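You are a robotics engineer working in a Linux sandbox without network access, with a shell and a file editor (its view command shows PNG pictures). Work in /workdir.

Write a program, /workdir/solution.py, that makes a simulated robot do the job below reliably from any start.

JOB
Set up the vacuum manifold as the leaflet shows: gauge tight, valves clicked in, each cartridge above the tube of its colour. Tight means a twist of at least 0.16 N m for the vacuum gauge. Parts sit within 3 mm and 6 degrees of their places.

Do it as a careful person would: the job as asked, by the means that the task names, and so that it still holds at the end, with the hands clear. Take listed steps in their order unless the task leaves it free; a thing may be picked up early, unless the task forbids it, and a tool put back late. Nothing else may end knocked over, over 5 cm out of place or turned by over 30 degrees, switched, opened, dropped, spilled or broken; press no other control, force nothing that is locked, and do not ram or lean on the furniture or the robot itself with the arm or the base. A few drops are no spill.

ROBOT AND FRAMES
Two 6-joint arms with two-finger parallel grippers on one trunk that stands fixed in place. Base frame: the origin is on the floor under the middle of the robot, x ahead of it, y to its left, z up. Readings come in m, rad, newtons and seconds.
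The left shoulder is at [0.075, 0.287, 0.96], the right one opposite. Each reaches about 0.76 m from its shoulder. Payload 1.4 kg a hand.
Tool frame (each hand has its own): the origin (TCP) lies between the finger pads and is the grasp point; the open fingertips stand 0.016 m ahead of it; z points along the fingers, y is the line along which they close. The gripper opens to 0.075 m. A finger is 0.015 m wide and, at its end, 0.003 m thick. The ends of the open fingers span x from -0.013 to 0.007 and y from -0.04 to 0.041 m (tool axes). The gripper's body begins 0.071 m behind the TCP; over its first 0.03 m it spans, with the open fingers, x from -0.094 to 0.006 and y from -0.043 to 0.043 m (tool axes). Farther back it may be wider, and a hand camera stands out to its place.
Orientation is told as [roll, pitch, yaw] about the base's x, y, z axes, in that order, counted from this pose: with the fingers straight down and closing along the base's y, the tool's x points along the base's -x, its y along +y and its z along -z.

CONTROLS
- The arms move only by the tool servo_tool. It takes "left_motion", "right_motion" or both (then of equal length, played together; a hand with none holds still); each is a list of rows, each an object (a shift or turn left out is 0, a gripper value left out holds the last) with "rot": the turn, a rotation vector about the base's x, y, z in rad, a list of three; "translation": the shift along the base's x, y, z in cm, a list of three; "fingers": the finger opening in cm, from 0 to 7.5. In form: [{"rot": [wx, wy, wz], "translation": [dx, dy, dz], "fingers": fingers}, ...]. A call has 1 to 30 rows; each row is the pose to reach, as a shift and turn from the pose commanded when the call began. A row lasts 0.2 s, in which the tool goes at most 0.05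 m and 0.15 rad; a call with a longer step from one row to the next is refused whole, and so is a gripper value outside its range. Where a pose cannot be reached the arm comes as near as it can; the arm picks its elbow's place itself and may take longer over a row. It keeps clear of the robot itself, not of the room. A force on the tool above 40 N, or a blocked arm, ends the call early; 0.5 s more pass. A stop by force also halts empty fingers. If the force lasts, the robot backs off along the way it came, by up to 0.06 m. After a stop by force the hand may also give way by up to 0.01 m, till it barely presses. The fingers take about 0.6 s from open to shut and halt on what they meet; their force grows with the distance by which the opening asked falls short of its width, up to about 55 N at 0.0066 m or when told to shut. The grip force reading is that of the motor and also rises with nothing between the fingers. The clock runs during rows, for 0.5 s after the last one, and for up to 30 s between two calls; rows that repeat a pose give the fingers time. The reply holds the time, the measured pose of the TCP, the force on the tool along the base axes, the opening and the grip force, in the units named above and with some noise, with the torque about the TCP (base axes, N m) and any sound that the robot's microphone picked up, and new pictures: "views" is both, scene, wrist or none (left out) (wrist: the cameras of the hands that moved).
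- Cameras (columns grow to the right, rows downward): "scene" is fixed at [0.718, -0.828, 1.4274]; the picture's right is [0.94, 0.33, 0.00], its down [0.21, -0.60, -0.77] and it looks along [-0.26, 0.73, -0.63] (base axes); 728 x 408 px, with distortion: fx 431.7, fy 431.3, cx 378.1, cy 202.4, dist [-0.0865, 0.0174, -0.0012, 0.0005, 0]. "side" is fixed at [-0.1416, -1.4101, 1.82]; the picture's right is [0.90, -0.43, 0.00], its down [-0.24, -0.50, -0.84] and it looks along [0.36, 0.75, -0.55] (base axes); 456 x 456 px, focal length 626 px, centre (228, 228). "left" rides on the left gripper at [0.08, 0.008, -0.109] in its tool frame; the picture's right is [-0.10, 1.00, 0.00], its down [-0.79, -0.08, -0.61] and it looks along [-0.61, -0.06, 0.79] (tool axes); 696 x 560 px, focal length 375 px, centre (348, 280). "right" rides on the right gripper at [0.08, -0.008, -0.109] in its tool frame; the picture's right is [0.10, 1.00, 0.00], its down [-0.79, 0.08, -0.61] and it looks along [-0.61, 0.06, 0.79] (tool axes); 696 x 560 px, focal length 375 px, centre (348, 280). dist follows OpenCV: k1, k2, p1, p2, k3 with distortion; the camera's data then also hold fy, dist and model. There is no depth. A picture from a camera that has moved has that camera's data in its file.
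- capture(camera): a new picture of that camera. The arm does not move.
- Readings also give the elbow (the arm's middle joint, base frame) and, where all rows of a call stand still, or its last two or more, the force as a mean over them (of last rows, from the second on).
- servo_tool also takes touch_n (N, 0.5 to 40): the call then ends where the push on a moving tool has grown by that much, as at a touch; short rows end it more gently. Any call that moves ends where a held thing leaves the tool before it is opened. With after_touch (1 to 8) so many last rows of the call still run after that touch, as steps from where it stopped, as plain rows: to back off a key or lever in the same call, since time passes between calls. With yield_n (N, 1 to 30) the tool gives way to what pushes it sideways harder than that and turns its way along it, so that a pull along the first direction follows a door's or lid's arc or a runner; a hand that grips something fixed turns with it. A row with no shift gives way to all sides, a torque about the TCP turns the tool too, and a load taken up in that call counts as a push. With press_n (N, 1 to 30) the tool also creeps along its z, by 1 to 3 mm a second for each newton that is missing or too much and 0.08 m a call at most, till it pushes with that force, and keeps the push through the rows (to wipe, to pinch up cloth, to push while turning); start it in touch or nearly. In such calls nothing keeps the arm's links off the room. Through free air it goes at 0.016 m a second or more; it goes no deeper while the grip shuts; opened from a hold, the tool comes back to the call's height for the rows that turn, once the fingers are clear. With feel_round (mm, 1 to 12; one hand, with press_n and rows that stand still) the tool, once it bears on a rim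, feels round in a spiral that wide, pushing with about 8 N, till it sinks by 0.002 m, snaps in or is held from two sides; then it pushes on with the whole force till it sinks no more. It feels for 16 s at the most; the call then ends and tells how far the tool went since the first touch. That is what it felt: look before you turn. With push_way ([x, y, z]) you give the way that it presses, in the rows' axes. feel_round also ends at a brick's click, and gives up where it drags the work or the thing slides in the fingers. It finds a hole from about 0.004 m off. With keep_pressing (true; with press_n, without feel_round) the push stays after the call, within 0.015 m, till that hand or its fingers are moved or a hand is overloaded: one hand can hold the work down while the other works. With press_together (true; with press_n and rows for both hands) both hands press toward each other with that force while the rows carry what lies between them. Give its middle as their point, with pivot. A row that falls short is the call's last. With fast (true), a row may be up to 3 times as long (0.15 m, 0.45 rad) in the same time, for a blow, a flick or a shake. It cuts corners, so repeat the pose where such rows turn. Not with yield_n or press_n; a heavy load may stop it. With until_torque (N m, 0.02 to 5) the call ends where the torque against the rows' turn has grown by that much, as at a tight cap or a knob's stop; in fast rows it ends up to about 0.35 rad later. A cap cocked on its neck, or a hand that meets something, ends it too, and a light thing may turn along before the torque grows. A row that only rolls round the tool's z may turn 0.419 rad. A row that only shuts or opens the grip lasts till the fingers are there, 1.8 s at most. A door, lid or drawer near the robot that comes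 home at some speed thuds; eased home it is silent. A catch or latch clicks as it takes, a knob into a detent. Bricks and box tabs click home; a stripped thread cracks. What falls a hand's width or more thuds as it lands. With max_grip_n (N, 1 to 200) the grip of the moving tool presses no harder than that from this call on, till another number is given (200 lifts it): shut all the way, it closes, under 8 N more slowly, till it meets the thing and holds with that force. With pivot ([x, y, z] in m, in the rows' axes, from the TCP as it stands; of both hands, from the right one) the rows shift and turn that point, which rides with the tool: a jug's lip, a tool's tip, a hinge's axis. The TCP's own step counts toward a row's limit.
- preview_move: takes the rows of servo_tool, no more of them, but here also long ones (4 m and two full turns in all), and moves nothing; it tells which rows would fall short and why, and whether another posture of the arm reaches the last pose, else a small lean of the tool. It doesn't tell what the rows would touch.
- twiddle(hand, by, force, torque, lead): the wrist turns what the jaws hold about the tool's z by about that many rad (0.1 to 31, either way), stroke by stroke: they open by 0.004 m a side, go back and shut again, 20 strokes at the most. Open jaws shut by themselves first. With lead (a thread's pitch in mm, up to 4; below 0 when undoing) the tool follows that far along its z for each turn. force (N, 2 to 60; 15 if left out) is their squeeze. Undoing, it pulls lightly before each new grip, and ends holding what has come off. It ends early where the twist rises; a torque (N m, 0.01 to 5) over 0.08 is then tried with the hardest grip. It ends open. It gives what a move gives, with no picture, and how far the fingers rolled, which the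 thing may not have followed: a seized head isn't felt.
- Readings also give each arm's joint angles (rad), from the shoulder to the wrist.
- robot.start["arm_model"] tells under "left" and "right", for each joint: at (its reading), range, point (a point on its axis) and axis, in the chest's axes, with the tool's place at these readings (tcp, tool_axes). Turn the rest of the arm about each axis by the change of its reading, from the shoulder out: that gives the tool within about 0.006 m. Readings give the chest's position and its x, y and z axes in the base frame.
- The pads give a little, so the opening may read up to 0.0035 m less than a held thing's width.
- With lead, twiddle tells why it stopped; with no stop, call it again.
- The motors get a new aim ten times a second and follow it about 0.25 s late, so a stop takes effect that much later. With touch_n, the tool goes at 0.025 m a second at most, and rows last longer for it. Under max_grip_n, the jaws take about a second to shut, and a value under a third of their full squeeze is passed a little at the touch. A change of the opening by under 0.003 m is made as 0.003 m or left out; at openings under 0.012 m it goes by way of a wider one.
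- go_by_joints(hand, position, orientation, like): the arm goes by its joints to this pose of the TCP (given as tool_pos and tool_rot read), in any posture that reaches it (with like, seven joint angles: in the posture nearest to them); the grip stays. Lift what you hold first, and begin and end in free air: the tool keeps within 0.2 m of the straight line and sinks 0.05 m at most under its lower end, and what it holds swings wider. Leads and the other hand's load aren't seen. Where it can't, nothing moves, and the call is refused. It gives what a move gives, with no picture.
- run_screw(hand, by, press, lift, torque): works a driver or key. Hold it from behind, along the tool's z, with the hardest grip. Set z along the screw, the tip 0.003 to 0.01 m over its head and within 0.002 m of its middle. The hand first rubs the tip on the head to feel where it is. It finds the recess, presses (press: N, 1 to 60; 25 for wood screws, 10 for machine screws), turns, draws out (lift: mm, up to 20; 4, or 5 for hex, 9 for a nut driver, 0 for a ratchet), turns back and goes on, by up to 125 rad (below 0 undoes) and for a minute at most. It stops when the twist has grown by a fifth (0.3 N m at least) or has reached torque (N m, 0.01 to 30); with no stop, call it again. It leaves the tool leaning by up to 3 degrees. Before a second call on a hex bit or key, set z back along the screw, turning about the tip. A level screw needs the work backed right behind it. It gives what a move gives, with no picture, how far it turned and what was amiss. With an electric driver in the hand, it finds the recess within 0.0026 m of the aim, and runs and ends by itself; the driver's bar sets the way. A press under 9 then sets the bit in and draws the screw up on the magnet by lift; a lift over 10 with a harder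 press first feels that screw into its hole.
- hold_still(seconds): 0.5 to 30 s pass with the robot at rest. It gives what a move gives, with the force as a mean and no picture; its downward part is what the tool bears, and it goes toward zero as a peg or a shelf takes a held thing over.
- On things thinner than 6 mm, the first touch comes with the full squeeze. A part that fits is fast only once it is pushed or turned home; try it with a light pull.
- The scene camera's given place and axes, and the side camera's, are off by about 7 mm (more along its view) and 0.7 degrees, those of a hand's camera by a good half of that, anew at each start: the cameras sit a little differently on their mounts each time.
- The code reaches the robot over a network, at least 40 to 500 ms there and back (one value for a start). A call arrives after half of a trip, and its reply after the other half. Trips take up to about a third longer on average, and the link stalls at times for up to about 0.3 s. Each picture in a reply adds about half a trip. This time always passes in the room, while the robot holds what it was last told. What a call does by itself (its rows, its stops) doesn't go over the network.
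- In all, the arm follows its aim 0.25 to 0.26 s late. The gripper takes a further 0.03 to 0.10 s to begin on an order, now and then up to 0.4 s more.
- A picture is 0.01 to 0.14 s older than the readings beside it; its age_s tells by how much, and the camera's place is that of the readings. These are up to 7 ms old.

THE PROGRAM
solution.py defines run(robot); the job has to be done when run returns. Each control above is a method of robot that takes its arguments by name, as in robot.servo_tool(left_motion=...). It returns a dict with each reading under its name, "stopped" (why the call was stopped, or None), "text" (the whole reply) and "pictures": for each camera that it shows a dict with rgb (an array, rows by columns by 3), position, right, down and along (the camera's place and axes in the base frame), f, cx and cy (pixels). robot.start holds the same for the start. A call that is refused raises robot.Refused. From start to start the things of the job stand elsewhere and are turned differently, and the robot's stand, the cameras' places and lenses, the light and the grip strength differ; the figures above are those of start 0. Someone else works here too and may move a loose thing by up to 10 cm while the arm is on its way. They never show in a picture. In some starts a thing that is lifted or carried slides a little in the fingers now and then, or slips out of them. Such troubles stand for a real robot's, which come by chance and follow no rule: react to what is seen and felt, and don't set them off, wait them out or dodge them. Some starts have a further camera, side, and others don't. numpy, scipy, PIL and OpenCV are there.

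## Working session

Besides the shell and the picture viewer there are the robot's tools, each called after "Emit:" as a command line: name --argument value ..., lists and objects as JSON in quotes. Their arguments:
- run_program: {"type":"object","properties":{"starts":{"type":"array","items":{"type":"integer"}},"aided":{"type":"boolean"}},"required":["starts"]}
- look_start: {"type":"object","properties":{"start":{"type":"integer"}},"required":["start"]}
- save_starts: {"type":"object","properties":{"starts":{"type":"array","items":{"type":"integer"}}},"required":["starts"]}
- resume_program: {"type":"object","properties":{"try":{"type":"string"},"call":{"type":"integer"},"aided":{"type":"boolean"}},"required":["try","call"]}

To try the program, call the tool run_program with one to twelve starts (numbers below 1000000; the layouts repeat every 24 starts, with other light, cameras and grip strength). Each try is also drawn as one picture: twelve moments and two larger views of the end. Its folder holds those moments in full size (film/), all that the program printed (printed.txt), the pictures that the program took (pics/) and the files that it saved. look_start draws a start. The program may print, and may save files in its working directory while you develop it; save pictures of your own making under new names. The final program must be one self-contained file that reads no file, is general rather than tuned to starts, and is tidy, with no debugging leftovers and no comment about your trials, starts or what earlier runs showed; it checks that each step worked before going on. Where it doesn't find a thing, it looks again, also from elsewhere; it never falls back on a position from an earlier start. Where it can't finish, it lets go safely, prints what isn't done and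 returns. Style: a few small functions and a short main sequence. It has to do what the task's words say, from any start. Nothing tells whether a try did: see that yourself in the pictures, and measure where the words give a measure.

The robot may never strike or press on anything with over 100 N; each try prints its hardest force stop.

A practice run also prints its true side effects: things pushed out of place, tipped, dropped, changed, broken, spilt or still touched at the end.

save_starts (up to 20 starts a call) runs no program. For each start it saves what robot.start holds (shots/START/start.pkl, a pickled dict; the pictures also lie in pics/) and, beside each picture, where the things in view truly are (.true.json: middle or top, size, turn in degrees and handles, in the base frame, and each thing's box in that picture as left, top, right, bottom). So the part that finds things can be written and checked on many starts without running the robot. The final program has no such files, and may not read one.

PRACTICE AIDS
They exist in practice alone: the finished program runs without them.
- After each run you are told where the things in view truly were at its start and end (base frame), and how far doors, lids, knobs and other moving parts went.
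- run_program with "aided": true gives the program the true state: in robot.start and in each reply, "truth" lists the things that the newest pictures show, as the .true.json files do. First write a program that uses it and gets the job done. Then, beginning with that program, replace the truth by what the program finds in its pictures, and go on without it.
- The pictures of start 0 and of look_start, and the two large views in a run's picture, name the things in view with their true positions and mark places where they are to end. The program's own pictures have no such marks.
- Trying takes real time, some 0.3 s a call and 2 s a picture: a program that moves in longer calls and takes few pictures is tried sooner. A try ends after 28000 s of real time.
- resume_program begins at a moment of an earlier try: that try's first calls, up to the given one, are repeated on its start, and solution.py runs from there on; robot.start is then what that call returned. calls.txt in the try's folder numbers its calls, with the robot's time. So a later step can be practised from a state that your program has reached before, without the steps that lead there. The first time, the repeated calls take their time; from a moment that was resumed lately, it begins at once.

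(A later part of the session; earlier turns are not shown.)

```bash
cd /workdir; cat src/a_geometry.py src/b_shapes.py src/c_parts.py
```

```text
"""Sets up the vacuum manifold with both arms, guided by the hand cameras."""
import itertools
from functools import cached_property

import cv2
import numpy as np
from scipy.spatial import ConvexHull
from scipy.spatial.transform import Rotation

MM = 0.001
TABLE = 0.74
UP = np.array([0.0, 0.0, 1.0])
inv, norm = np.linalg.inv, np.linalg.norm


# ---------------------------------------------------------------- poses

def shift(x=0.0, y=0.0, z=0.0):
    T = np.eye(4)
    T[:3, 3] = x, y, z
    return T


def turn(x=0.0, y=0.0, z=0.0):
    T = np.eye(4)
    T[:3, :3] = cv2.Rodrigues(np.array([x, y, z], float))[0]
    return T


def frame(x_axis, z_axis, origin):
    z = unit(z_axis)
    y = unit(np.cross(z, x_axis))
    T = shift(*origin)
    T[:3, :3] = np.column_stack([np.cross(y, z), y, z])
    return T


def unit(v):
    return v / np.maximum(norm(v, axis=-1, keepdims=True), 1e-12)


def apply(T, points):
    return np.asarray(points) @ T[:3, :3].T + T[:3, 3]


def rotvec(T):
    return Rotation.from_matrix(T[:3, :3]).as_rotvec()


def nudge(six):
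    return shift(*six[:3]) @ turn(*six[3:])


def blend(A, B, part):
    origin = A[:3, 3] + part * (B[:3, 3] - A[:3, 3])
    return shift(*origin) @ turn(*part * rotvec(B @ inv(A))) @ shift(*-A[:3, 3]) @ A


def adjoint(T):
    """Turns a small motion (shift, turn) in the axes of T into one in the base frame."""
    R = T[:3, :3]
    return np.block([[R, np.cross(T[:3, 3], R.T).T], [np.zeros((3, 3)), R]])


def heading(v):
    return np.arctan2(v[1], v[0])


# ---------------------------------------------------------------- kinematics

SIGN = {"left": 1, "right": -1}
LOWER = np.array([-2.583, -1.535, 0.30, -1.535, 0.035, -2.059])
UPPER = np.array([3.019, 2.059, 3.054, 1.535, 3.106, 2.059])
STIFFNESS = np.array([80.0, 80.0, 80.0, 10.0, 10.0, 10.0])
UPPER_ARM, FOREARM, WRIST, HAND = 0.264, (0.245, 0.06), 0.074, (0.044, 0.1663)
LINK_MASSES = ((1, 1.4, (0, 0, 0.13)), (2, 1.0, (0.12, 0, 0.055)), (3, 0.45, (0, 0, -0.05)),
               (4, 0.4, (0, 0, -0.02)), (6, 0.75, (-0.035, 0, -0.09)))
DOWN = np.diag([-1.0, 1.0, -1.0, 1.0])


def shoulder(side):
    return np.array([0.06, 0.3 * SIGN[side], 0.96])


def links(side, q):
    """The frames of the six joints and of the tool."""
    s, half = SIGN[side], np.pi / 2
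    steps = (shift(*shoulder(side)) @ turn(z=-s * q[0]), shift(x=0.02) @ turn(y=q[1]),
             shift(z=UPPER_ARM) @ turn(y=q[2] - half), shift(FOREARM[0], 0, FOREARM[1]) @ turn(y=q[3] - half),
             shift(z=-WRIST) @ turn(x=s * (q[4] - half)), turn(z=s * q[5]), shift(-HAND[0], 0, -HAND[1]) @ DOWN)
    return list(itertools.accumulate(steps, np.matmul))


def forward(side, q):
    return links(side, q)[-1]


def inverse(side, T):
    """The joint angles for a tool pose, or None where it is out of reach."""
    s = SIGN[side]
    w = T[:3, 3] - HAND[0] * T[:3, 0] - HAND[1] * T[:3, 2] - shoulder(side)
    M = turn(z=-heading(w)) @ T @ DOWN
    pitch = np.arctan2(M[0, 2], M[2, 2])
    r, z = np.hypot(w[0], w[1]) - 0.02 + WRIST * np.sin(pitch), w[2] + WRIST * np.cos(pitch)
    a, b = UPPER_ARM, np.hypot(*FOREARM)
    cosine = (r * r + z * z - a * a - b * b) / (2 * a * b)
    if abs(cosine) > 1:
        return None
    bend = np.arccos(cosine)
    q2 = np.arctan2(r, z) - np.arctan2(b * np.sin(bend), a + b * cosine)
    q3 = bend + heading(FOREARM)
    return np.array([-s * heading(w), q2, q3, pitch - q2 - q3 + np.pi,
                     np.pi / 2 - s * np.arcsin(np.clip(M[1, 2], -1, 1)), s * np.arctan2(M[1, 0], M[1, 1])])


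def screws(side, q):
    """The motion (shift at the base's origin, turn) that each joint gives; one column a joint."""
    s, frames = SIGN[side], links(side, q)
    local = ((0, 0, -s), (0, 1, 0), (0, 1, 0), (0, 1, 0), (s, 0, 0), (0, 0, s))
    axes = np.array([T[:3, :3] @ axis for T, axis in zip(frames, local)])
    return np.hstack([np.cross([T[:3, 3] for T in frames[:6]], axes), axes]).T


def torques(side, q, force, point):
    return screws(side, q).T @ np.r_[force, np.cross(point, force)]


def gravity(side, q):
    frames, S, load = links(side, q), screws(side, q), np.zeros(6)
    for link, mass, centre in LINK_MASSES:
        x, y, _ = apply(frames[link], centre)
        load[:link + 1] += 9.81 * mass * (S.T @ [0, 0, -1, -y, x, 0])[:link + 1]
    return load


def joint_readings(side, reply):
    """The joint angles of a reply, made finer by the tool's position."""
    q = np.delete(reply[side + "_joint angles"], 2)
    tip, S = forward(side, q)[:3, 3], screws(side, q)
    return q + np.linalg.lstsq(S[:3] + np.cross(S[3:].T, tip).T, reply[side + "_tool_pos"] - tip, rcond=None)[0]


# ---------------------------------------------------------------- shapes (figures in mm)

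class Shape:
    """Convex solids, for hiding and clearance, and the edges that a picture shows of them.

    Each edge has a look: the picture channel that rises towards the edge's inner side.
    """

    def __init__(self):
        self.solids, self.lines, self.rounds, self.rings = [], [], [], []

    def solid(self, corners, look=None):
        corners = np.array(corners, float) * MM
        hull = ConvexHull(corners)
        planes = np.unique(hull.equations.round(6), axis=0)
        self.solids.append((planes, corners[hull.vertices]))
        on = np.abs(corners @ planes[:, :3].T + planes[:, 3]) < 0.005 * MM
        for i, j in itertools.combinations(hull.vertices if look else (), 2):
            faces = planes[on[i] & on[j], :3]
            if len(faces) == 2 and faces[0] @ faces[1] < 0.97:
                self.lines.append((corners[i], corners[j], faces, look))
        return self

    def box(self, xs, ys, zs, look=None, bevel=0):
        cuts = ((bevel, 0), (0, bevel)) if bevel else ((0, 0),)
        return self.solid([(x - np.sign(x) * u, y - np.sign(y) * v, z)
                           for x in xs for y in ys for z in zs for u, v in cuts], look)

    def round(self, profile, look=None, at=np.eye(4)):
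        """A convex solid of revolution, from its (radius, z) profile."""
        self.solid(apply(at, [(r * MM * np.cos(a), r * MM * np.sin(a), z * MM) for r, z in profile
                              for a in np.arange(12) * np.pi / 6]) / MM)
        if look:
            self.rounds.append((np.array(profile) * MM, at, look))
        return self

    def ring(self, x, y, z, radius, look):
        self.rings.append((np.array([x, y, z]) * MM, radius * MM, look))
        return self

    @cached_property
    def corners(self):
        return np.vstack([corners for _, corners in self.solids])

    def edges(self, eye, step):
        """Yields points, tangents, outward directions and the look of the edges seen from eye."""
        for a, b, faces, look in self.lines:
            facing = faces @ unit(eye - (a + b) / 2)
            if facing.max() > 0.05 and norm(b - a) > step:
                points = np.linspace(a, b, 2 * int(norm(b - a) / step) + 1)[1::2]
                yield points, b - a, faces.sum(0), look if facing.min() < 0 else "any"
        for centre, radius, look in self.rings:
            out = circle(max(10, int(2 * np.pi * radius / step)))
            if unit(eye - centre)[2] > 0.2:
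                yield centre + radius * out, np.cross(UP, out), out, look
        for profile, at, look in self.rounds:
            for points, tangents, out in outline(profile, apply(inv(at), eye), step):
                yield apply(at, points), tangents @ at[:3, :3].T, out @ at[:3, :3].T, look


def circle(count):
    angles = np.arange(count) * 2 * np.pi / count
    return np.column_stack([np.cos(angles), np.sin(angles), 0 * angles])


def outline(profile, eye, step):
    """The silhouette of a convex solid of revolution: its flanks and parts of its rims."""
    slopes = [(0, -1)] + [unit(np.array([z1 - z0, r0 - r1])) for (r0, z0), (r1, z1) in zip(profile, profile[1:])] + [(0, 1)]
    for (r0, z0), (r1, z1), (nr, nz) in zip(profile, profile[1:], slopes[1:]):
        cosine = (r0 - nz / nr * (eye[2] - z0)) / np.hypot(eye[0], eye[1])
        for way in (1, -1) if abs(cosine) < 1 else ():
            angle = heading(eye) + way * np.arccos(cosine)
            out = np.array([np.cos(angle), np.sin(angle), 0])
            a, b = r0 * out + z0 * UP, r1 * out + z1 * UP
            yield np.linspace(a, b, 2 * max(1, int(norm(b - a) / step)) + 1)[1::2], b - a, nr * out + nz * UP
    for (r, z), below, above in zip(profile, slopes, slopes[1:]):
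        out = circle(max(10, int(2 * np.pi * r / step)))
        points = r * out + z * UP
        one, other = (nr * out + nz * UP for nr, nz in (below, above))
        rim = ((eye - points) * one).sum(1) * ((eye - points) * other).sum(1) < 0
        yield points[rim], np.cross(UP, out)[rim], (one + other)[rim]


def finger(s):
    pad = [(x, s * y, z) for x, y, z in ((6, 0, 16), (6, 2.2, 16), (-4, 0, 16), (-4, 2.2, 16), (6.5, 0.6, -15),
                                         (6.5, 7.5, -15), (-28, 0.6, -15), (-28, 7.5, -15))]
    middle = [(x, s * y, z) for x, y, z in ((6.5, 0.6, -15), (6.5, 7.5, -15), (-28, 0.6, -15), (-28, 7.5, -15),
                                            (7, 2, -42), (7, 21, -42), (-56, 2, -42), (-56, 21, -42))]
    root = [(x, s * y, z) for x, y, z in ((7, 2, -42), (7, 21, -42), (-56, 2, -42), (-56, 21, -42), (7, 2, -56), (7, 25, -56),
                                          (-94, 2, -54), (-94, 25, -54), (7, 2, -71), (7, 25, -71), (-94, 2, -71), (-94, 25, -71))]
    return Shape().solid(pad, "dark").solid(middle).solid(root)


FINGERS = {s: finger(s) for s in (1, -1)}
PALM = Shape().box((-94, 7), (-43, 43), (-92, -62))
MOUNTS = {side: frame(np.array([-0.0975 * s, 0.9952, 0]), np.array([-0.6087, -0.0597 * s, 0.7912]), (0.08, 0.008 * s, -0.109))
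          for side, s in SIGN.items()}
```

```bash
cd /workdir; cat src/d_vision.py; cat dev/util.py dev/shapes0.py dev/geo1.py dev/build.py
```

```text
# ---------------------------------------------------------------- pictures

HUES = {"red": (0.82, -0.40, -0.42), "yellow": (0.55, 0.24, -0.79), "green": (-0.50, 0.81, -0.31),
        "blue": (-0.62, -0.15, 0.77), "purple": (0.20, -0.78, 0.58)}
MOUNT_DOUBT = np.r_[0.003, 0.003, 0.006, [0.006] * 3]
OFFSET_DOUBT = np.array([0.03, 0.03, 0.03, 0.08, 0.04, 0.05])
SAG_DOUBT = np.array([0.003, 0.001, 0.002, 0.008, 0.008, 0.008])
PLAY_DOUBT = np.full(6, 0.002)
CALIBRATION_DOUBT = np.r_[MOUNT_DOUBT, OFFSET_DOUBT, SAG_DOUBT, PLAY_DOUBT]
RESIDUE_DOUBT = np.full(6, 0.0015)


class Calibration:
    """How an arm truly stands against its readings: camera mount, joint offsets, sag and play."""

    def __init__(self, side):
        self.side, self.values = side, np.zeros(len(CALIBRATION_DOUBT))

    def mount(self):
        return MOUNTS[self.side] @ nudge(self.values[:6])

    def terms(self, q, play):
        return np.hstack([np.eye(6), np.diag(gravity(self.side, q)), np.diag(play)])

    def error(self, q, play=np.zeros(6)):
        return self.terms(q, play) @ self.values[6:]


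class View:
    """A hand camera's picture with the arm's joint readings."""

    def __init__(self, calibration, picture, q, play, gap):
        self.calibration, self.side, self.gap = calibration, calibration.side, gap
        self.rgb, self.f = np.asarray(picture["rgb"]), picture["f"]
        self.centre = np.array([picture["cx"], picture["cy"]]) - 0.5
        self.q, self.terms, self.residue, self.channels = q, calibration.terms(q, play), np.zeros(6), {}
        self.fingers = [Thing(FINGERS[s], shift(y=s * gap / 2), FIXED, holder=self) for s in (1, -1)]
        self.update()

    def update(self):
        self.joints = self.q + self.terms @ self.calibration.values[6:] + self.residue
        self.tool = forward(self.side, self.joints)
        self.camera = self.tool @ self.calibration.mount()

    def project(self, points):
        p = apply(inv(self.camera), points)
        return p[..., :2] / np.maximum(p[..., 2:], 0.01) * self.f + self.centre

    def rays(self, pixels):
        return unit(np.column_stack([(pixels - self.centre) / self.f, np.ones(len(pixels))]) @ self.camera[:3, :3].T)

    def inside(self, pixels, border=3):
        return ((pixels > border) & (pixels < np.array(self.rgb.shape[1::-1]) - 1 - border)).all(-1)

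    def channel(self, look):
        if look not in self.channels:
            self.channels[look] = channel(cv2.GaussianBlur(self.rgb.astype(np.float32), (0, 0), 0.6), look)
        return self.channels[look]

    @cached_property
    def free(self):
        """Where the hand itself doesn't hide the scene."""
        mask = np.ones(self.rgb.shape[:2], np.uint8)
        for thing in self.fingers + [Thing(PALM, self.tool)]:
            for _, corners in thing.shape.solids:
                pixels = self.project(apply(thing.pose, corners)).astype(np.int32)
                cv2.fillConvexPoly(mask, cv2.convexHull(pixels), 0)
        return cv2.erode(mask, np.ones((9, 9), np.uint8))


def channel(rgb, look):
    grey = rgb.mean(-1)
    if look in HUES:
        return rgb @ np.float32(HUES[look])
    return -grey if look == "dark" else grey


def sample(image, pixels):
    pixels = pixels.astype(np.float32)
    return cv2.remap(image, pixels[..., 0], pixels[..., 1], cv2.INTER_LINEAR, borderMode=cv2.BORDER_REPLICATE)


# ---------------------------------------------------------------- fitting shapes to pictures

FIXED = np.full(6, 1e-6)
UPRIGHT = np.array([0.02, 0.02, 0.0002, 0.001, 0.001, 0.2])
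LOOSE = np.array([0.01, 0.01, 0.01, 0.15, 0.15, 0.15])


class Thing:
    """A shape with its pose: in the base frame, or in the tool frame of the view that holds it."""

    def __init__(self, shape, local, doubt=UPRIGHT, holder=None):
        self.shape, self.local, self.doubt, self.holder = shape, local, doubt, holder
        self.match = self.seen = 0

    @property
    def pose(self):
        return self.holder.tool @ self.local if self.holder else self.local

    def hides(self, eye, points):
        back = inv(self.pose)
        eye, points = apply(back, eye), apply(back, points)
        hidden = np.zeros(len(points), bool)
        for planes, _ in self.shape.solids:
            start = points @ planes[:, :3].T + planes[:, 3] + 0.15 * MM
            rate = (eye - points) @ planes[:, :3].T
            cross = -start / np.where(np.abs(rate) < 1e-9, 1e-9, rate)
            hidden |= np.where(rate < 0, cross, 0).max(1).clip(0) < np.where(rate >= 0, cross, 1).min(1).clip(max=1)
        return hidden


def visible_edges(view, thing, others):
    """Points on the thing's edges that the view shows, their inward normals in the picture, their looks."""
    T, eye = thing.pose, view.camera[:3, 3]
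    step = 3.5 * norm(T[:3, 3] - eye) / view.f
    parts = [(np.hstack(np.broadcast_arrays(p, t, o)), [look] * len(p))
             for p, t, o, look in thing.shape.edges(apply(inv(T), eye), step)]
    rows = np.vstack([np.zeros((0, 9))] + [p[0] for p in parts])
    looks = np.array([look for p in parts for look in p[1]], str)
    points = apply(T, rows[:, :3])
    pixels = view.project(points)
    along, out = (view.project(points + 1e-4 * unit(rows[:, k:k + 3]) @ T[:3, :3].T) - pixels for k in (3, 6))
    normals = unit(along[:, ::-1] * [1, -1])
    normals *= -np.sign((normals * out).sum(1))[:, None]
    keep = view.inside(pixels)
    if thing.holder is not view:
        keep[keep] = view.free[tuple(pixels[keep].astype(int).T[::-1])] > 0
    for other in {thing, *others, *(view.fingers if thing.holder is view else ())}:
        keep[keep] = ~other.hides(eye, points[keep])
    return points[keep], normals[keep], looks[keep]


def edge_offsets(view, points, normals, looks, reach):
    """How far along its normal the picture shows each edge, and how distinct it is (0 to 1)."""
    steps = np.arange(-np.ceil(reach) - 2, np.ceil(reach) + 2.1, 0.5)
    offsets, strengths = np.zeros(len(points)), np.zeros(len(points))
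    for look in set(looks):
        k = looks == look
        line = view.project(points[k])[:, None] + normals[k, None] * steps[:, None]
        aside = normals[k, None, ::-1] * [1, -1]
        values = sum(sample(view.channel(look), line + d * aside) for d in (-1, 0, 1)) / 3
        level = sample(view.channel("light"), line[:, 2:-2]) + 20
        slope = (values[:, 3:-1] - values[:, 1:-3]) / np.sqrt(level * 100)
        slope = np.abs(slope) if look == "any" else slope
        peaks = (slope[:, 1:-1] >= slope[:, :-2]) & (slope[:, 1:-1] > slope[:, 2:])
        merit = peaks * np.minimum(slope[:, 1:-1], 0.25) * np.exp(-(steps[3:-3] / (reach + 0.5)) ** 2)
        best, row = merit.argmax(1), np.arange(k.sum())
        a, b, c = (slope[row, best + i] for i in range(3))
        offsets[k] = steps[3:-3][best] + 0.25 * np.clip((c - a) / np.maximum(2 * b - a - c, 1e-6), -1, 1)
        strengths[k] = (merit.max(1) > 0) * np.clip((b - 0.015) / 0.04, 0, 1)
    return offsets, strengths


def edge_equations(view, thing, others, reach):
    """Equations for the thing's motion against the camera: rows, misses (px), weights and matches."""
    points, normals, looks = visible_edges(view, thing, others)
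    offsets, strengths = edge_offsets(view, points, normals, looks, reach)
    p = apply(inv(view.camera), points)
    slope = np.column_stack([normals, -(normals * p[:, :2]).sum(1) / p[:, 2]]) * view.f / p[:, 2:]
    slope = slope @ view.camera[:3, :3].T
    plain = looks != "any"
    weights = strengths * np.where(plain, 1, 0.4) * min(1, 150 / max(len(points), 1))
    return np.hstack([slope, np.cross(points, slope)]), offsets, weights, (strengths * (np.abs(offsets) < 1.3))[plain]


def link_equations(one, other, pixels, other_pixels):
    """The same for features that two views share: their rays have to meet."""
    a, b = one.rays(pixels), other.rays(other_pixels)
    base, across = other.camera[:3, 3] - one.camera[:3, 3], np.cross(a, b)
    depth = ((np.cross(base, b) * across).sum(1) / (across ** 2).sum(1).clip(1e-6)).clip(0.15, 2)
    slope = unit(across) * one.f / depth[:, None] / 1.5
    points = one.camera[:3, 3] + a * depth[:, None]
    return np.hstack([slope, np.cross(points, slope)]), slope @ base, np.full(len(a), min(1, 30 / len(a)))


def adjust(views, things, reaches=(6, 4, 3, 2, 1.5, 1.5), others=(), shared=(), calibrate=False, slack=1.0):
    """Fits the things' poses, the views' residues and, if asked, the arms' calibrations to the pictures."""
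    calibrations = list({view.calibration for view in views}) if calibrate else []
    doubts = ([(c, CALIBRATION_DOUBT) for c in calibrations] + [(v, RESIDUE_DOUBT * slack) for v in views]
              + [(t, t.doubt) for t in things])
    ends = np.cumsum([len(doubt) for _, doubt in doubts])
    span = {owner: slice(end - len(doubt), end) for (owner, doubt), end in zip(doubts, ends)}
    prior = 1 / np.concatenate([doubt for _, doubt in doubts]) ** 2
    x = np.concatenate([c.values for c in calibrations] + [v.residue for v in views] + [np.zeros(6 * len(things))])
    guesses = {thing: thing.local for thing in things}

    def motion(owner, camera=False):
        """How the tool or camera of a view, or a thing, moves with the unknowns."""
        M = np.zeros((6, len(x)))
        if isinstance(owner, Thing):
            M = motion(owner.holder) if owner.holder in span else M
            if owner in span:
                M[:, span[owner]] = adjoint(owner.pose)
            return M
        M[:, span[owner]] = S = screws(owner.side, owner.joints)
        if calibrate:
            M[:, span[owner.calibration]] = np.hstack([adjoint(owner.camera) * camera, S @ owner.terms])
        return M

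    for reach in reaches:
        cameras = {view: motion(view, True) for view in views}
        blocks = [(cameras[a] - cameras[b], *link_equations(a, b, *pixels)) for a, b, *pixels in shared]
        for thing in things:
            found = {view: edge_equations(view, thing, [*things, *others], reach) for view in views}
            blocks += [(motion(thing) - cameras[view], *equations[:3]) for view, equations in found.items()]
            matches = np.concatenate([equations[3] for equations in found.values()])
            thing.seen, thing.match = len(matches), matches.sum() / max(len(matches), 1)
        for view in views if calibrate else ():
            blocks += [(motion(finger) - cameras[view], *edge_equations(view, finger, (), 2 * reach)[:3])
                       for finger in view.fingers]
        step = robust_step(blocks, prior, x, 0.2 + 0.25 * reach)
        x = x + step
        for calibration in calibrations:
            calibration.values = x[span[calibration]]
        for view in views:
            view.residue = x[span[view]]
            view.update()
        for thing in things:
            thing.local = guesses[thing] @ nudge(x[span[thing]])


def robust_step(blocks, prior, x, spread):
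    step = np.zeros(len(x))
    for width in (3 * spread, 1.7 * spread, spread, spread):
        H, g = np.diag(prior), -prior * x
        for M, rows, misses, weights in blocks:
            w = weights / (1 + ((misses - rows @ (M @ step)) / width) ** 2) ** 1.5 / (2 * spread) ** 2
            H += M.T @ ((rows.T * w) @ rows) @ M
            g += M.T @ (rows.T @ (w * misses))
        step = np.linalg.solve(H, g)
    return step


def shared_features(views):
    """Pairs of views with the pixels of the features that both show."""
    sift, found, pairs = cv2.SIFT_create(1500, contrastThreshold=0.015), [], []
    for view in views:
        keys, codes = sift.detectAndCompute(cv2.cvtColor(view.rgb, cv2.COLOR_RGB2GRAY), cv2.erode(view.free, np.ones((25, 25))))
        if len(keys) > 20:
            found.append((view, np.array([key.pt for key in keys]) - 0.25, np.sqrt(codes / codes.sum(1, keepdims=True))))
    for (one, here, codes), (other, there, other_codes) in itertools.combinations(found, 2):
        distance = np.sqrt(np.maximum(2 - 2 * codes @ other_codes.T, 0))
        best, (first, second) = distance.argmin(1), np.partition(distance, 1, axis=1)[:, :2].T
        good = (first < 0.8 * second) & (distance.argmin(0)[best] == np.arange(len(best)))
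        a, b = here[good], there[best[good]]
        near = np.abs(link_equations(one, other, a, b)[1]) < 50 if len(a) else []
        if np.sum(near) >= 12:
            a, b = a[near], b[near]
            _, good = cv2.findEssentialMat(a, b, one.f, tuple(one.centre), cv2.RANSAC, 0.999, 1.0)
            if good is not None and good.sum() >= 10:
                pairs.append((one, other, a[good.ravel() > 0], b[good.ravel() > 0]))
    return pairs
import sys,glob,pickle;sys.path.insert(0,'/workdir/dev')
from core import *
from mont import mont
np.set_printoptions(precision=4,suppress=True,linewidth=170)
COL={'any':(255,0,255),'dark':(0,255,255),'light':(0,0,255)}
def overlay(view,things,box=None,s=2,gain=1.3,others=(),pad=15):
    E=[visible_edges(view,t,list(things)+list(others)) for t in things]
    P=np.vstack([view.project(e[0]) for e in E]);L=np.concatenate([e[2] for e in E])
    if box is None:
        if not len(P):return np.zeros((10,10,3),np.uint8)
        a=np.maximum(P.min(0)-pad,0).astype(int);b=(P.max(0)+pad).astype(int);box=(*a,*b)
    x0,y0,x1,y1=box
    im=view.rgb[y0:y1,x0:x1,::-1]
    if s>50: s=s/max(im.shape[:2])
    o=cv2.convertScaleAbs(cv2.resize(im,None,fx=s,fy=s,interpolation=cv2.INTER_CUBIC),alpha=gain)
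    for p,l in zip(P,L):cv2.circle(o,tuple((((p-[x0,y0]+.5)*s-.5)*16).astype(int).tolist()),16,COL.get(l,(0,255,0)),-1,cv2.LINE_AA,4)
    return o
def save(ims,cols,name='a'): cv2.imwrite(f'/workdir/v/{name}.png',mont(ims,cols))
def recs(run): return [pickle.load(open(f,'rb')) for f in sorted(glob.glob(f'/workdir/runs/{run}*/rec_*.pkl'))]
def fit_shape(make,P,free,pairs,reach=3,iters=3):
    """pairs: (view,thing) ; make(P)->Shape"""
    for it in range(iters):
        sh=make(P);meas=[]
        for v,t in pairs:
            t.shape=sh;p,n,l=visible_edges(v,t,())
            if len(p)<3:meas.append(None);continue
            o,s=edge_offsets(v,p,n,l,reach);k=s>0.3
            meas.append(((v.project(p)+n*o[:,None])[k],n[k],v.project(p)[k],s[k]))
        def res(P):
            sh=make(P);out=[]
            for (v,t),m in zip(pairs,meas):
                if m is None:continue
                t.shape=sh;p,n,l=visible_edges(v,t,());u=v.project(p)
                if not len(u):out.append(np.zeros(len(m[0])));continue
                d=m[2][:,None]-u[None];c=np.abs((d*n[None]).sum(2))*4+norm(d,axis=2)+30*(1-m[1]@n.T);j=c.argmin(1)
                out.append(np.where(c.min(1)<6,((m[0]-u[j])*n[j]).sum(1),np.nan))
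            return np.concatenate(out)
        r=res(P);J=np.array([(res({**P,k:P[k]+0.1})-r)/0.1 for k in free]).T;J[~(np.abs(J)<8)]=0;r=np.nan_to_num(r,nan=9);d=np.zeros(len(free))
        for _ in range(5):
            w=1/(1+((r+J@d)/(0.25*reach))**2)**1.5;H=(J.T*w)@J+np.eye(len(free))*.5;d=-np.linalg.solve(H,(J.T*w)@r)
        for k,x in zip(free,d):P[k]+=x
    for v,t in pairs:t.shape=make(P)
    print({k:round(float(P[k]),2) for k in free},'med',np.median(np.abs(r)).round(2),len(r))
from util import *
PR=dict(L=120.5,W=38,T=4,B=6,p0=90,p1=98,pw=16,ph=92,s1=52,s0=48,hr=9,bx=80,bw=16,bz=12,cr=8.5,pitch=30)
def rack(P):
    s=Shape().box((-P['L'],P['L']),(-P['W'],P['W']),(0,P['T']),'light',P['B'])
    for g in(1,-1):s.box((g*P['p0'],g*P['p1']),(-P['pw'],P['pw']),(P['T'],P['ph']),'any')
    s.box((-P['p0'],P['p0']),(-P['pw'],P['pw']),(P['s0'],P['s1']),'any')
    s.box((-P['bx'],P['bx']),(-P['bw'],P['bw']),(P['T'],P['bz']),'any')
    for k in range(-2,3):s.ring(k*P['pitch'],0,P['s1'],P['hr'],'any').ring(k*P['pitch'],0,P['bz'],P['cr'],'any')
    return s
PC=dict(L=135,W=52.5,z0=13,z1=25,rx=80,rw=13,rz=43,hr=2.8,sx=110,hz=36,hx=8.5,sr=4.5,sz=51,pitch=30)
def cover(P):
    s=Shape().box((-P['L'],P['L']),(-P['W'],P['W']),(P['z0'],P['z1']),'light')
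    s.box((-P['rx'],P['rx']),(-P['rw'],P['rw']),(P['z1'],P['rz']),'any')
    for k in range(-2,3):s.ring(k*P['pitch'],0,P['rz'],P['hr'],'dark')
    s.round([(P['hx'],P['z1']),(P['hx'],P['hz'])],'yellow',shift(P['sx']*MM)).round([(P['sr'],P['hz']),(P['sr'],P['sz'])],'yellow',shift(P['sx']*MM))
    return s
PS=dict(L=105,W=75,T=15,hy=52,hr=2.7,pitch=40)
def stand(P):
    s=Shape().box((-P['L'],P['L']),(-P['W'],P['W']),(0,P['T']),'dark',2)
    for k in range(-2,3):
        for g in(1,-1):s.ring(k*P['pitch'],g*P['hy'],P['T'],P['hr'],'dark')
    return s
PT=dict(fx=115,fy=32,fr=8.5,fz=1,nx0=130,nx1=141,nx2=158,nz=35,nr=11,nr2=4,L=130,W=47,H=100)
def tank(P,walls=False):
    s=Shape()
    for a in(1,-1):
        for b in(1,-1):s.ring(a*P['fx'],b*P['fy'],P['fz'],P['fr'],'dark')
    at=shift(z=P['nz']*MM)@turn(y=np.pi/2)
    s.round([(P['nr'],P['nx0']),(P['nr'],P['nx1'])],'red',at).round([(P['nr2'],P['nx1']),(P['nr2'],P['nx2'])],'red',at)
    if walls:
        b=Shape().box((-P['L'],P['L']),(-P['W'],P['W']),(P['fz'],P['H']),'any');s.lines+=[(a,c,np.array([[0,0,1.],[0,0,1.]]),l) for a,c,f,l in b.lines]
    return s
PU=dict(r=7.5,R=8.2,H=78,lip=2)
def tube(P,c): return Shape().round([(2,0),(5.5,2.5),(P['r'],7),(P['r'],P['H']-P['lip'])],c).round([(P['R'],P['H']-P['lip']),(P['R'],P['H'])],c)
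PK=dict(tr=2.2,t=10,r0=5,c=14,r=7.5,b1=29,H=73,R=10,f=1.5)
def cart(P,c):
    s=Shape().round([(1,0),(P['tr'],1.5),(P['tr'],P['t'])],c).round([(P['r0'],P['t']),(P['r'],P['c'])],c).round([(P['r'],P['c']),(P['r'],P['b1'])],'light')
    return s.round([(P['r'],P['b1']),(P['r'],P['H']-P['f'])],c).round([(P['R'],P['H']-P['f']),(P['R'],P['H'])],c)
PV=dict(tr=2.2,t=8,r=6.8,H=31)
def valve(P): return Shape().round([(1,0),(P['tr'],1.5),(P['tr'],P['t'])],'dark').round([(P['r'],P['t']),(P['r'],P['H'])],'dark')
PG=dict(nr=9,nz=12,R=18,H=30,dr=16)
def gauge(P): return Shape().round([(P['nr'],0),(P['nr'],P['nz'])],'yellow').round([(P['R'],P['nz']),(P['R'],P['H'])],'dark').ring(0,0,P['H'],P['dr'],'light')
def on(x,y,deg,z=0): return shift(x,y,TABLE+z)@turn(z=np.radians(deg))
from shapes0 import *
cal={s:Calibration(s) for s in SIGN}
V=[]
for d in recs('005'):
    s=d['side'];q=joint_readings(s,d);qc=inverse(s,d['cmd'])
    V.append(View(cal[s],d['pic'],q,np.clip((qc-q)/0.002,-1,1),0.075))
sh=shared_features(V);sh=sorted(sh,key=lambda x:-len(x[2]))[:700]
adjust(V,[],(40,20,10,5,3,2,1.5,1.5),shared=sh,calibrate=True)
for c in cal.values():print(c.values.reshape(4,6)*1000)
print(np.std([v.residue for v in V],0))
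for v in V:v.channels={}
pickle.dump((cal,V,sh),open('/tmp/geo1.pkl','wb'))
T=[Thing(rack(PR),on(.39,-.043,-83)),Thing(cover(PC),on(.453,.272,175)),Thing(stand(PS),on(.496,-.299,-90.3)),Thing(tank(PT,True),on(.5,.008,-90.3))]
save([overlay(V[n-1],T+V[n-1].fingers,(0,0,696,330),1.35) for n in(5,27,44,57,64,2,33,53)],2)
import glob,sys
def build(extra='',out='/workdir/solution.py',skip=()):
    s=''.join(open(f).read() for f in sorted(glob.glob('/workdir/src/*.py')) if not any(k in f for k in skip))
    open(out,'w').write(s+extra)
if __name__=='__main__':
    build(out='/workdir/dev/core.py')
    build(''.join('\n\n'+open(f).read() for f in sys.argv[1:]))
```

```bash
cd /workdir; cat dev/k.py dev/expA.py dev/mont.py dev/vw.py; ls runs/*; ls shots/0 shots/0/pics; cat shots/0/pics/000_scene.true.json | head -60
```

```text
import numpy as np, cv2, pickle, time, os, sys
from scipy.spatial.transform import Rotation as Rot
np.set_printoptions(precision=4,suppress=True,linewidth=170)
R0=np.diag([-1.,1,-1])
def rmat(rpy): return Rot.from_euler('xyz',rpy).as_matrix()@R0
def rpy(R): return Rot.from_matrix(R@R0).as_euler('xyz')
def rv(w): return cv2.Rodrigues(np.asarray(w,float))[0]
def vr(R): return Rot.from_matrix(R).as_rotvec()
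def pose(R=np.eye(3),p=(0,0,0)):
    T=np.eye(4);T[:3,:3]=R;T[:3,3]=p;return T
def rx(a): return rv([a,0,0])
def ry(a): return rv([0,a,0])
def rz(a): return rv([0,0,a])
inv=np.linalg.inv
SIGN={'left':1,'right':-1}
LO=np.array([-2.58309,-1.53589,0.03491,-1.53589,0.03491,-2.05949]);HI=np.array([3.01942,2.05949,3.05433,1.53589,3.10669,2.05949])
def chain(side,q):
    s=SIGN[side];h=np.pi/2
    L=[pose(rz(-s*q[0]),(0.06,s*0.3,0.96)),pose(ry(q[1]),(0.02,0,0)),pose(ry(q[2]-h),(0,0,0.264)),pose(ry(q[3]-h),(0.245,0,0.06)),
       pose(rx(s*(q[4]-h)),(0,0,-0.074)),pose(rz(s*q[5])),pose(R0,(-0.044,0,-0.1663))]
    out=[];T=np.eye(4)
    for l in L:T=T@l;out.append(T)
    return out
def fk(side,q): return chain(side,q)[-1]
def axes(side,q):
    s=SIGN[side];C=chain(side,q)
    loc=[(0,0,-s),(0,1,0),(0,1,0),(0,1,0),(s,0,0),(0,0,s)]
    return np.array([C[i][:3,:3]@loc[i] for i in range(6)]),np.array([C[i][:3,3] for i in range(6)]),C[-1]
def jac(side,q):
    A,P,T=axes(side,q)
    return np.vstack([np.cross(A,T[:3,3]-P).T,A.T])
def ik(side,T):
    s=SIGN[side];h=np.pi/2
    w=T[:3,3]-0.044*T[:3,0]-0.1663*T[:3,2]-(0.06,s*0.3,0.96)
    az=np.arctan2(w[1],w[0]);M=rz(-az)@T[:3,:3]@R0
    g=-np.arcsin(np.clip(M[1,2],-1,1));th=np.arctan2(M[0,2],M[2,2]);ro=np.arctan2(M[1,0],M[1,1])
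    r=np.hypot(w[0],w[1])-0.02+0.074*np.sin(th);z=w[2]+0.074*np.cos(th)
    a,b=0.264,np.hypot(0.245,0.06);d=np.hypot(r,z)
    c=(d*d-a*a-b*b)/(2*a*b)
    if abs(c)>1:return None
    e=np.arccos(c);q2=np.arctan2(r,z)-np.arctan2(b*np.sin(e),a+b*np.cos(e))
    q3=e+np.arctan2(0.06,0.245)
    return np.array([-s*az,q2,q3,th-q2-q3+np.pi,h+s*g,s*ro])
def margin(q):
    if q is None:return -1
    return min((q-LO).min(),(HI-q).min(),q[2]-0.24)
N=[0]
def keep(tag,d):
    N[0]+=1;pickle.dump(d,open(f'rec_{N[0]:03d}_{tag}.pkl','wb'))
def Q(r,side): return np.array(r[side+'_joint angles'])[[0,1,3,4,5,6]]
def TP(r,side): return pose(rmat(r[side+'_tool_rot']),r[side+'_tool_pos'])
class Arm:
    def __init__(s,robot,side):
        s.robot=robot;s.side=side;s.r=robot.start;s.T=TP(s.r,side)
    def rows(s,Ts,fingers=None,**kw):
        for k in range(0,len(Ts),30):
            rows=[{'translation':((T[:3,3]-s.T[:3,3])*100).tolist(),'rot':vr(T[:3,:3]@s.T[:3,:3].T).tolist()} for T in Ts[k:k+30]]
            if fingers is not None:
                for r in rows:r['fingers']=fingers*100
            s.r=s.robot.servo_tool(**{s.side+'_motion':rows},**kw);s.T=Ts[k:k+30][-1]
            if s.r['stopped']:print('STOP',s.r['stopped']);break
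        return s.r
    def line(s,T,step=0.03,rstep=0.12,**kw):
        d=T[:3,3]-s.T[:3,3];w=vr(T[:3,:3]@s.T[:3,:3].T)
        n=int(max(1,np.ceil(np.linalg.norm(d)/step),np.ceil(np.linalg.norm(w)/rstep)))
        return s.rows([pose(rv(w*(i+1)/n)@s.T[:3,:3],s.T[:3,3]+d*(i+1)/n) for i in range(n)],**kw)
    def joint(s,T,**kw):
        q0=ik(s.side,s.T);q1=ik(s.side,T)
        assert margin(q1)>0,(T,q1)
        n=1
        while True:
            Ts=[fk(s.side,q0+(q1-q0)*i/n) for i in range(n+1)]
            if all(np.linalg.norm(a[:3,3]-b[:3,3])<0.04 and np.linalg.norm(vr(a[:3,:3]@b[:3,:3].T))<0.14 for a,b in zip(Ts,Ts[1:])):break
            n+=1
        return s.rows(Ts[1:],**kw)
    def show(s,tag=''):
        M=TP(s.r,s.side);sd=s.side
        print(tag,sd,'t',s.r['t'],'cmd',s.T[:3,3],'err',((M[:3,3]-s.T[:3,3])*1000).round(1),'dq',((Q(s.r,sd)-ik(sd,s.T))*1000).round(0),'F',s.r[sd+'_ft_force'],s.r[sd+'_wrist_torque'],'gap',s.r[sd+'_finger_gap'],s.r[sd+'_grasp_force'],s.r['stopped'] or '')
    def snap(s,tag):
        r=s.robot.capture(camera=s.side)
        d={k:v for k,v in s.r.items() if k not in('text','pictures')};d.update(pic=r['pictures'][s.side],side=s.side,cmd=s.T,truth=r.get('truth'))
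        keep(tag,d);return r
def look_pose(side,target,dist,az,tilt,roll=0):
    # tool z tilted by tilt toward azimuth az; target sits 14 deg off tool z in the picture
    R=rz(az)@ry(-tilt)@rz(roll)@R0
    d=R@np.array([-np.sin(0.26),0,np.cos(0.26)])
    cam=np.array(target)-dist*d
    return pose(R,cam-R@np.array([0.08,SIGN[side]*0.008,-0.109]))
from k import *
def lowest(T):
    pts=np.array([[0,.04,.016],[0,-.04,.016],[-.094,.09,-.071],[-.094,-.09,-.071],[0.01,.09,-.071],[0.01,-.09,-.071],[.11,.03,-.09],[.11,-.03,-.09]])
    return pts@T[:3,:3].T+T[:3,3]
def plan(side,targets,n,rng):
    out=[]
    base=np.array([0.06,SIGN[side]*0.3])
    for t,zmin,d0 in targets:
        k=0
        while k<n:
            az0=np.arctan2(*(np.array(t[:2])-base)[::-1])
            T=look_pose(side,t,rng.uniform(d0,d0+0.1),az0+rng.uniform(-1,1),rng.uniform(-0.3,1.0),rng.uniform(-1.5,1.5))
            q=ik(side,T);P=lowest(T)
            if margin(q)>0.05 and P[:,2].min()>zmin and P[:,0].max()<0.68 and P[:,0].min()>0.2:
                out.append((q,T));k+=1
    return out
def run(robot):
    rng=np.random.default_rng(1)
    L=Arm(robot,'left');R=Arm(robot,'right')
    t0=time.time()
    for A,tg in((L,[((0.39,-0.043,0.78),0.885,0.22),((0.52,0.0,0.8),0.885,0.22),((0.453,0.272,0.77),0.86,0.18),((0.6,0.2,0.76),0.885,0.25)]),
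                (R,[((0.39,-0.043,0.78),0.885,0.22),((0.52,-0.05,0.8),0.885,0.22),((0.5,-0.3,0.77),0.86,0.2),((0.37,-0.3,0.75),0.86,0.2)])):
        home=fk(A.side,[-0.3,0.0,1.57,1.3,1.57,0]) if A is L else fk(A.side,[0.0,0.0,1.57,1.3,1.57,0])
        for q,T in plan(A.side,tg,9,rng):
            q0=ik(A.side,A.T)
            Ts=[fk(A.side,q0+(q-q0)*i/10) for i in range(11)]
            if min(lowest(x)[:,2].min() for x in Ts)<0.87:
                U=A.T.copy();
                qm=(q0+q)/2;qm[1]-=0.3
                A.joint(fk(A.side,qm))
            A.joint(T);A.rows([T]*2);A.show();A.snap('a')
        A.joint(home)
        print('real',time.time()-t0)
import cv2,numpy as np,sys
def mont(ims,cols,w=None):
    if w: ims=[cv2.resize(i,(w,int(i.shape[0]*w/i.shape[1])),interpolation=cv2.INTER_AREA if w<i.shape[1] else cv2.INTER_CUBIC) for i in ims]
    H=max(i.shape[0] for i in ims);W=max(i.shape[1] for i in ims)
    rows=(len(ims)+cols-1)//cols
    o=np.zeros((rows*H,cols*W,3),np.uint8)
    for k,i in enumerate(ims):
        o[k//cols*H:k//cols*H+i.shape[0],k%cols*W:k%cols*W+i.shape[1]]=i
    return o
if __name__=='__main__':
    out=sys.argv[1];cols=int(sys.argv[2]);w=int(sys.argv[3])
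    ims=[]
    for f in sys.argv[4:]:
        i=cv2.imread(f); 
        if i is None: continue
        cv2.putText(i,'/'.join(f.split('/')[-3:])[-30:],(3,14),0,0.5,(0,255,255),1); ims.append(i)
    cv2.imwrite(out,mont(ims,cols,w or None))
import pickle,glob,sys,cv2,numpy as np
sys.path.insert(0,'/workdir/dev')
from mont import mont
def load(run,n):
    return pickle.load(open(glob.glob(f'/workdir/runs/{run}*/rec_{n:03d}_*.pkl')[0],'rb'))
if __name__=='__main__':
    run=sys.argv[1];cols=int(sys.argv[2]);sc=float(sys.argv[3]);h=int(sys.argv[4]);ims=[]
    for n in map(int,sys.argv[5:]):
        d=load(run,n);i=d['pic']['rgb'][:h,:,::-1].copy()
        i=cv2.resize(i,None,fx=sc,fy=sc,interpolation=cv2.INTER_CUBIC if sc>1 else cv2.INTER_AREA)
        cv2.putText(i,str(n),(3,18),0,0.7,(0,255,255),2);ims.append(i)
    cv2.imwrite('/workdir/v/a.png',mont(ims,cols))
runs/002_start1:
pics

runs/004_start0:
calls.txt
film
film.png
pics
printed.txt
rec_001_a.pkl
rec_002_b.pkl
rec_003_c.pkl
rec_004_d.pkl
rec_005_e.pkl
rec_006_f.pkl
rec_007_g.pkl
rec_008_h.pkl
solution.py

runs/005_start0:
calls.txt
film
film.png
pics
printed.txt
rec_001_a.pkl
rec_002_a.pkl
rec_003_a.pkl
rec_004_a.pkl
rec_005_a.pkl
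rec_006_a.pkl
rec_007_a.pkl
rec_008_a.pkl
rec_009_a.pkl
rec_010_a.pkl
rec_011_a.pkl
rec_012_a.pkl
rec_013_a.pkl
rec_014_a.pkl
rec_015_a.pkl
rec_016_a.pkl
rec_017_a.pkl
rec_018_a.pkl
rec_019_a.pkl
rec_020_a.pkl
rec_021_a.pkl
rec_022_a.pkl
rec_023_a.pkl
rec_024_a.pkl
rec_025_a.pkl
rec_026_a.pkl
rec_027_a.pkl
rec_028_a.pkl
rec_029_a.pkl
rec_030_a.pkl
rec_031_a.pkl
rec_032_a.pkl
rec_033_a.pkl
rec_034_a.pkl
rec_035_a.pkl
rec_036_a.pkl
rec_037_a.pkl
rec_038_a.pkl
rec_039_a.pkl
rec_040_a.pkl
rec_041_a.pkl
rec_042_a.pkl
rec_043_a.pkl
rec_044_a.pkl
rec_045_a.pkl
rec_046_a.pkl
rec_047_a.pkl
rec_048_a.pkl
rec_049_a.pkl
rec_050_a.pkl
rec_051_a.pkl
rec_052_a.pkl
rec_053_a.pkl
rec_054_a.pkl
rec_055_a.pkl
rec_056_a.pkl
rec_057_a.pkl
rec_058_a.pkl
rec_059_a.pkl
rec_060_a.pkl
rec_061_a.pkl
rec_062_a.pkl
rec_063_a.pkl
rec_064_a.pkl
rec_065_a.pkl
rec_066_a.pkl
rec_067_a.pkl
rec_068_a.pkl
rec_069_a.pkl
rec_070_a.pkl
rec_071_a.pkl
rec_072_a.pkl
solution.py

runs/006_start0:
calls.txt
film
film.png
pics
printed.txt
rec_001_g.pkl
rec_002_own.pkl
rec_003_g.pkl
rec_004_own.pkl
rec_005_g.pkl
rec_006_own.pkl
rec_007_g.pkl
rec_008_own.pkl
rec_009_g.pkl
rec_010_own.pkl
rec_011_g.pkl
rec_012_own.pkl
rec_013_g.pkl
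rec_014_own.pkl
rec_015_g.pkl
rec_016_own.pkl
rec_017_g.pkl
rec_018_g.pkl
rec_019_g.pkl
rec_020_push.pkl
rec_021_push.pkl
rec_022_push.pkl
rec_023_push.pkl
rec_024_push.pkl
rec_025_push.pkl
rec_026_push.pkl
rec_027_push.pkl
rec_028_push.pkl
rec_029_push.pkl
solution.py
shots/0:
pics
start.pkl

shots/0/pics:
000_left.json
000_left.png
000_left.true.json
000_right.json
000_right.png
000_right.true.json
000_scene.json
000_scene.png
000_scene.true.json
000_side.json
000_side.png
000_side.true.json
{"time_s": 0.0, "things": [{"name": "collection rack", "centre": [0.39, -0.043, 0.786], "size": [0.241, 0.076, 0.092], "yaw": -83.0, "tilt": 0, "foot_top_z": [0.74, 0.832], "box": [335, 150, 386, 235]}, {"name": "manifold cover", "centre": [0.453, 0.272, 0.765], "size": [0.27, 0.105, 0.051], "yaw": 175.0, "tilt": 0, "foot_top_z": [0.74, 0.791], "box": [373, 117, 469, 159]}, {"name": "collection tube", "centre": [0.496, -0.339, 0.783], "size": [0.016, 0.016, 0.078], "yaw": -90.0, "tilt": 0, "foot_top_z": [0.744, 0.822], "box": [352, 270, 362, 298]}, {"name": "sorbent cartridge", "centre": [0.452, -0.46, 0.748], "size": [0.02, 0.02, 0.073], "yaw": -20.0, "tilt": 88, "foot_top_z": [0.734, 0.762], "box": [291, 329, 325, 360]}, {"name": "collection tube", "centre": [0.497, -0.219, 0.783], "size": [0.016, 0.016, 0.078], "yaw": -90.0, "tilt": 0, "foot_top_z": [0.744, 0.822], "box": [374, 230, 383, 257]}, {"name": "sorbent cartridge", "centre": [0.615, -0.321, 0.748], "size": [0.02, 0.02, 0.073], "yaw": 68.0, "tilt": 88, "foot_top_z": [0.734, 0.762], "box": [403, 298, 437, 323]}, {"name": "collection tube", "centre": [0.495, -0.379, 0.783], "size": [0.016, 0.016, 0.078], "yaw": -90.0, "tilt": 0, "foot_top_z": [0.744, 0.822], "box": [344, 287, 354, 314]}, {"name": "sorbent cartridge", "centre":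 [0.339, -0.234, 0.748], "size": [0.02, 0.02, 0.073], "yaw": 109.0, "tilt": 88, "foot_top_z": [0.734, 0.762], "box": [294, 239, 327, 249]}, {"name": "collection tube", "centre": [0.496, -0.259, 0.783], "size": [0.016, 0.016, 0.078], "yaw": -90.0, "tilt": 0, "foot_top_z": [0.744, 0.822], "box": [368, 242, 376, 269]}, {"name": "sorbent cartridge", "centre": [0.589, -0.218, 0.748], "size": [0.02, 0.02, 0.073], "yaw": 165.0, "tilt": 88, "foot_top_z": [0.733, 0.764], "box": [410, 253, 433, 279]}, {"name": "collection tube", "centre": [0.496, -0.299, 0.783], "size": [0.016, 0.016, 0.078], "yaw": -90.0, "tilt": 0, "foot_top_z": [0.744, 0.822], "box": [360, 256, 369, 284]}, {"name": "sorbent cartridge", "centre": [0.373, -0.335, 0.748], "size": [0.02, 0.02, 0.073], "yaw": -28.0, "tilt": 87, "foot_top_z": [0.737, 0.76], "box": [285, 271, 318, 294]}, {"name": "vacuum gauge", "centre": [0.675, 0.284, 0.755], "size": [0.036, 0.036, 0.03], "yaw": 133.0, "tilt": 0, "foot_top_z": [0.74, 0.77], "box": [488, 144, 502, 156]}, {"name": "flow valve", "centre": [0.609, -0.42, 0.747], "size": [0.014, 0.014, 0.031], "yaw": 141.0, "tilt": 90, "foot_top_z": [0.74, 0.754], "box": [394, 343, 408, 359]}, {"name": "flow valve", "centre": [0.37, -0.288, 0.747], "size": [0.014, 0.014, 0.031], "yaw": -24.0, "tilt": 90, "foot_top_z": [0.74, 0.754], "box": [305, 258, 317, 269]}, {"name": "flow valve", "centre": [0.515, -0.185, 0.747], "size": [0.014, 0.014, 0.031], "yaw": -1.0, "tilt": 90, "foot_top_z": [0.74, 0.754]}]}
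```

View /workdir/start0/pics/000_scene.png

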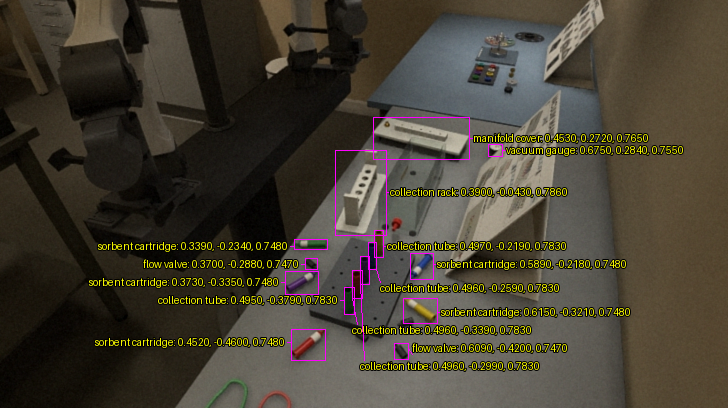

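```bash
cd /workdir; ls /tmp/geo1.pkl; python3 dev/vw.py 005 3 0.85 400 5 27 44 57 64 2 33 53 22
```

```text
/tmp/geo1.pkl
```

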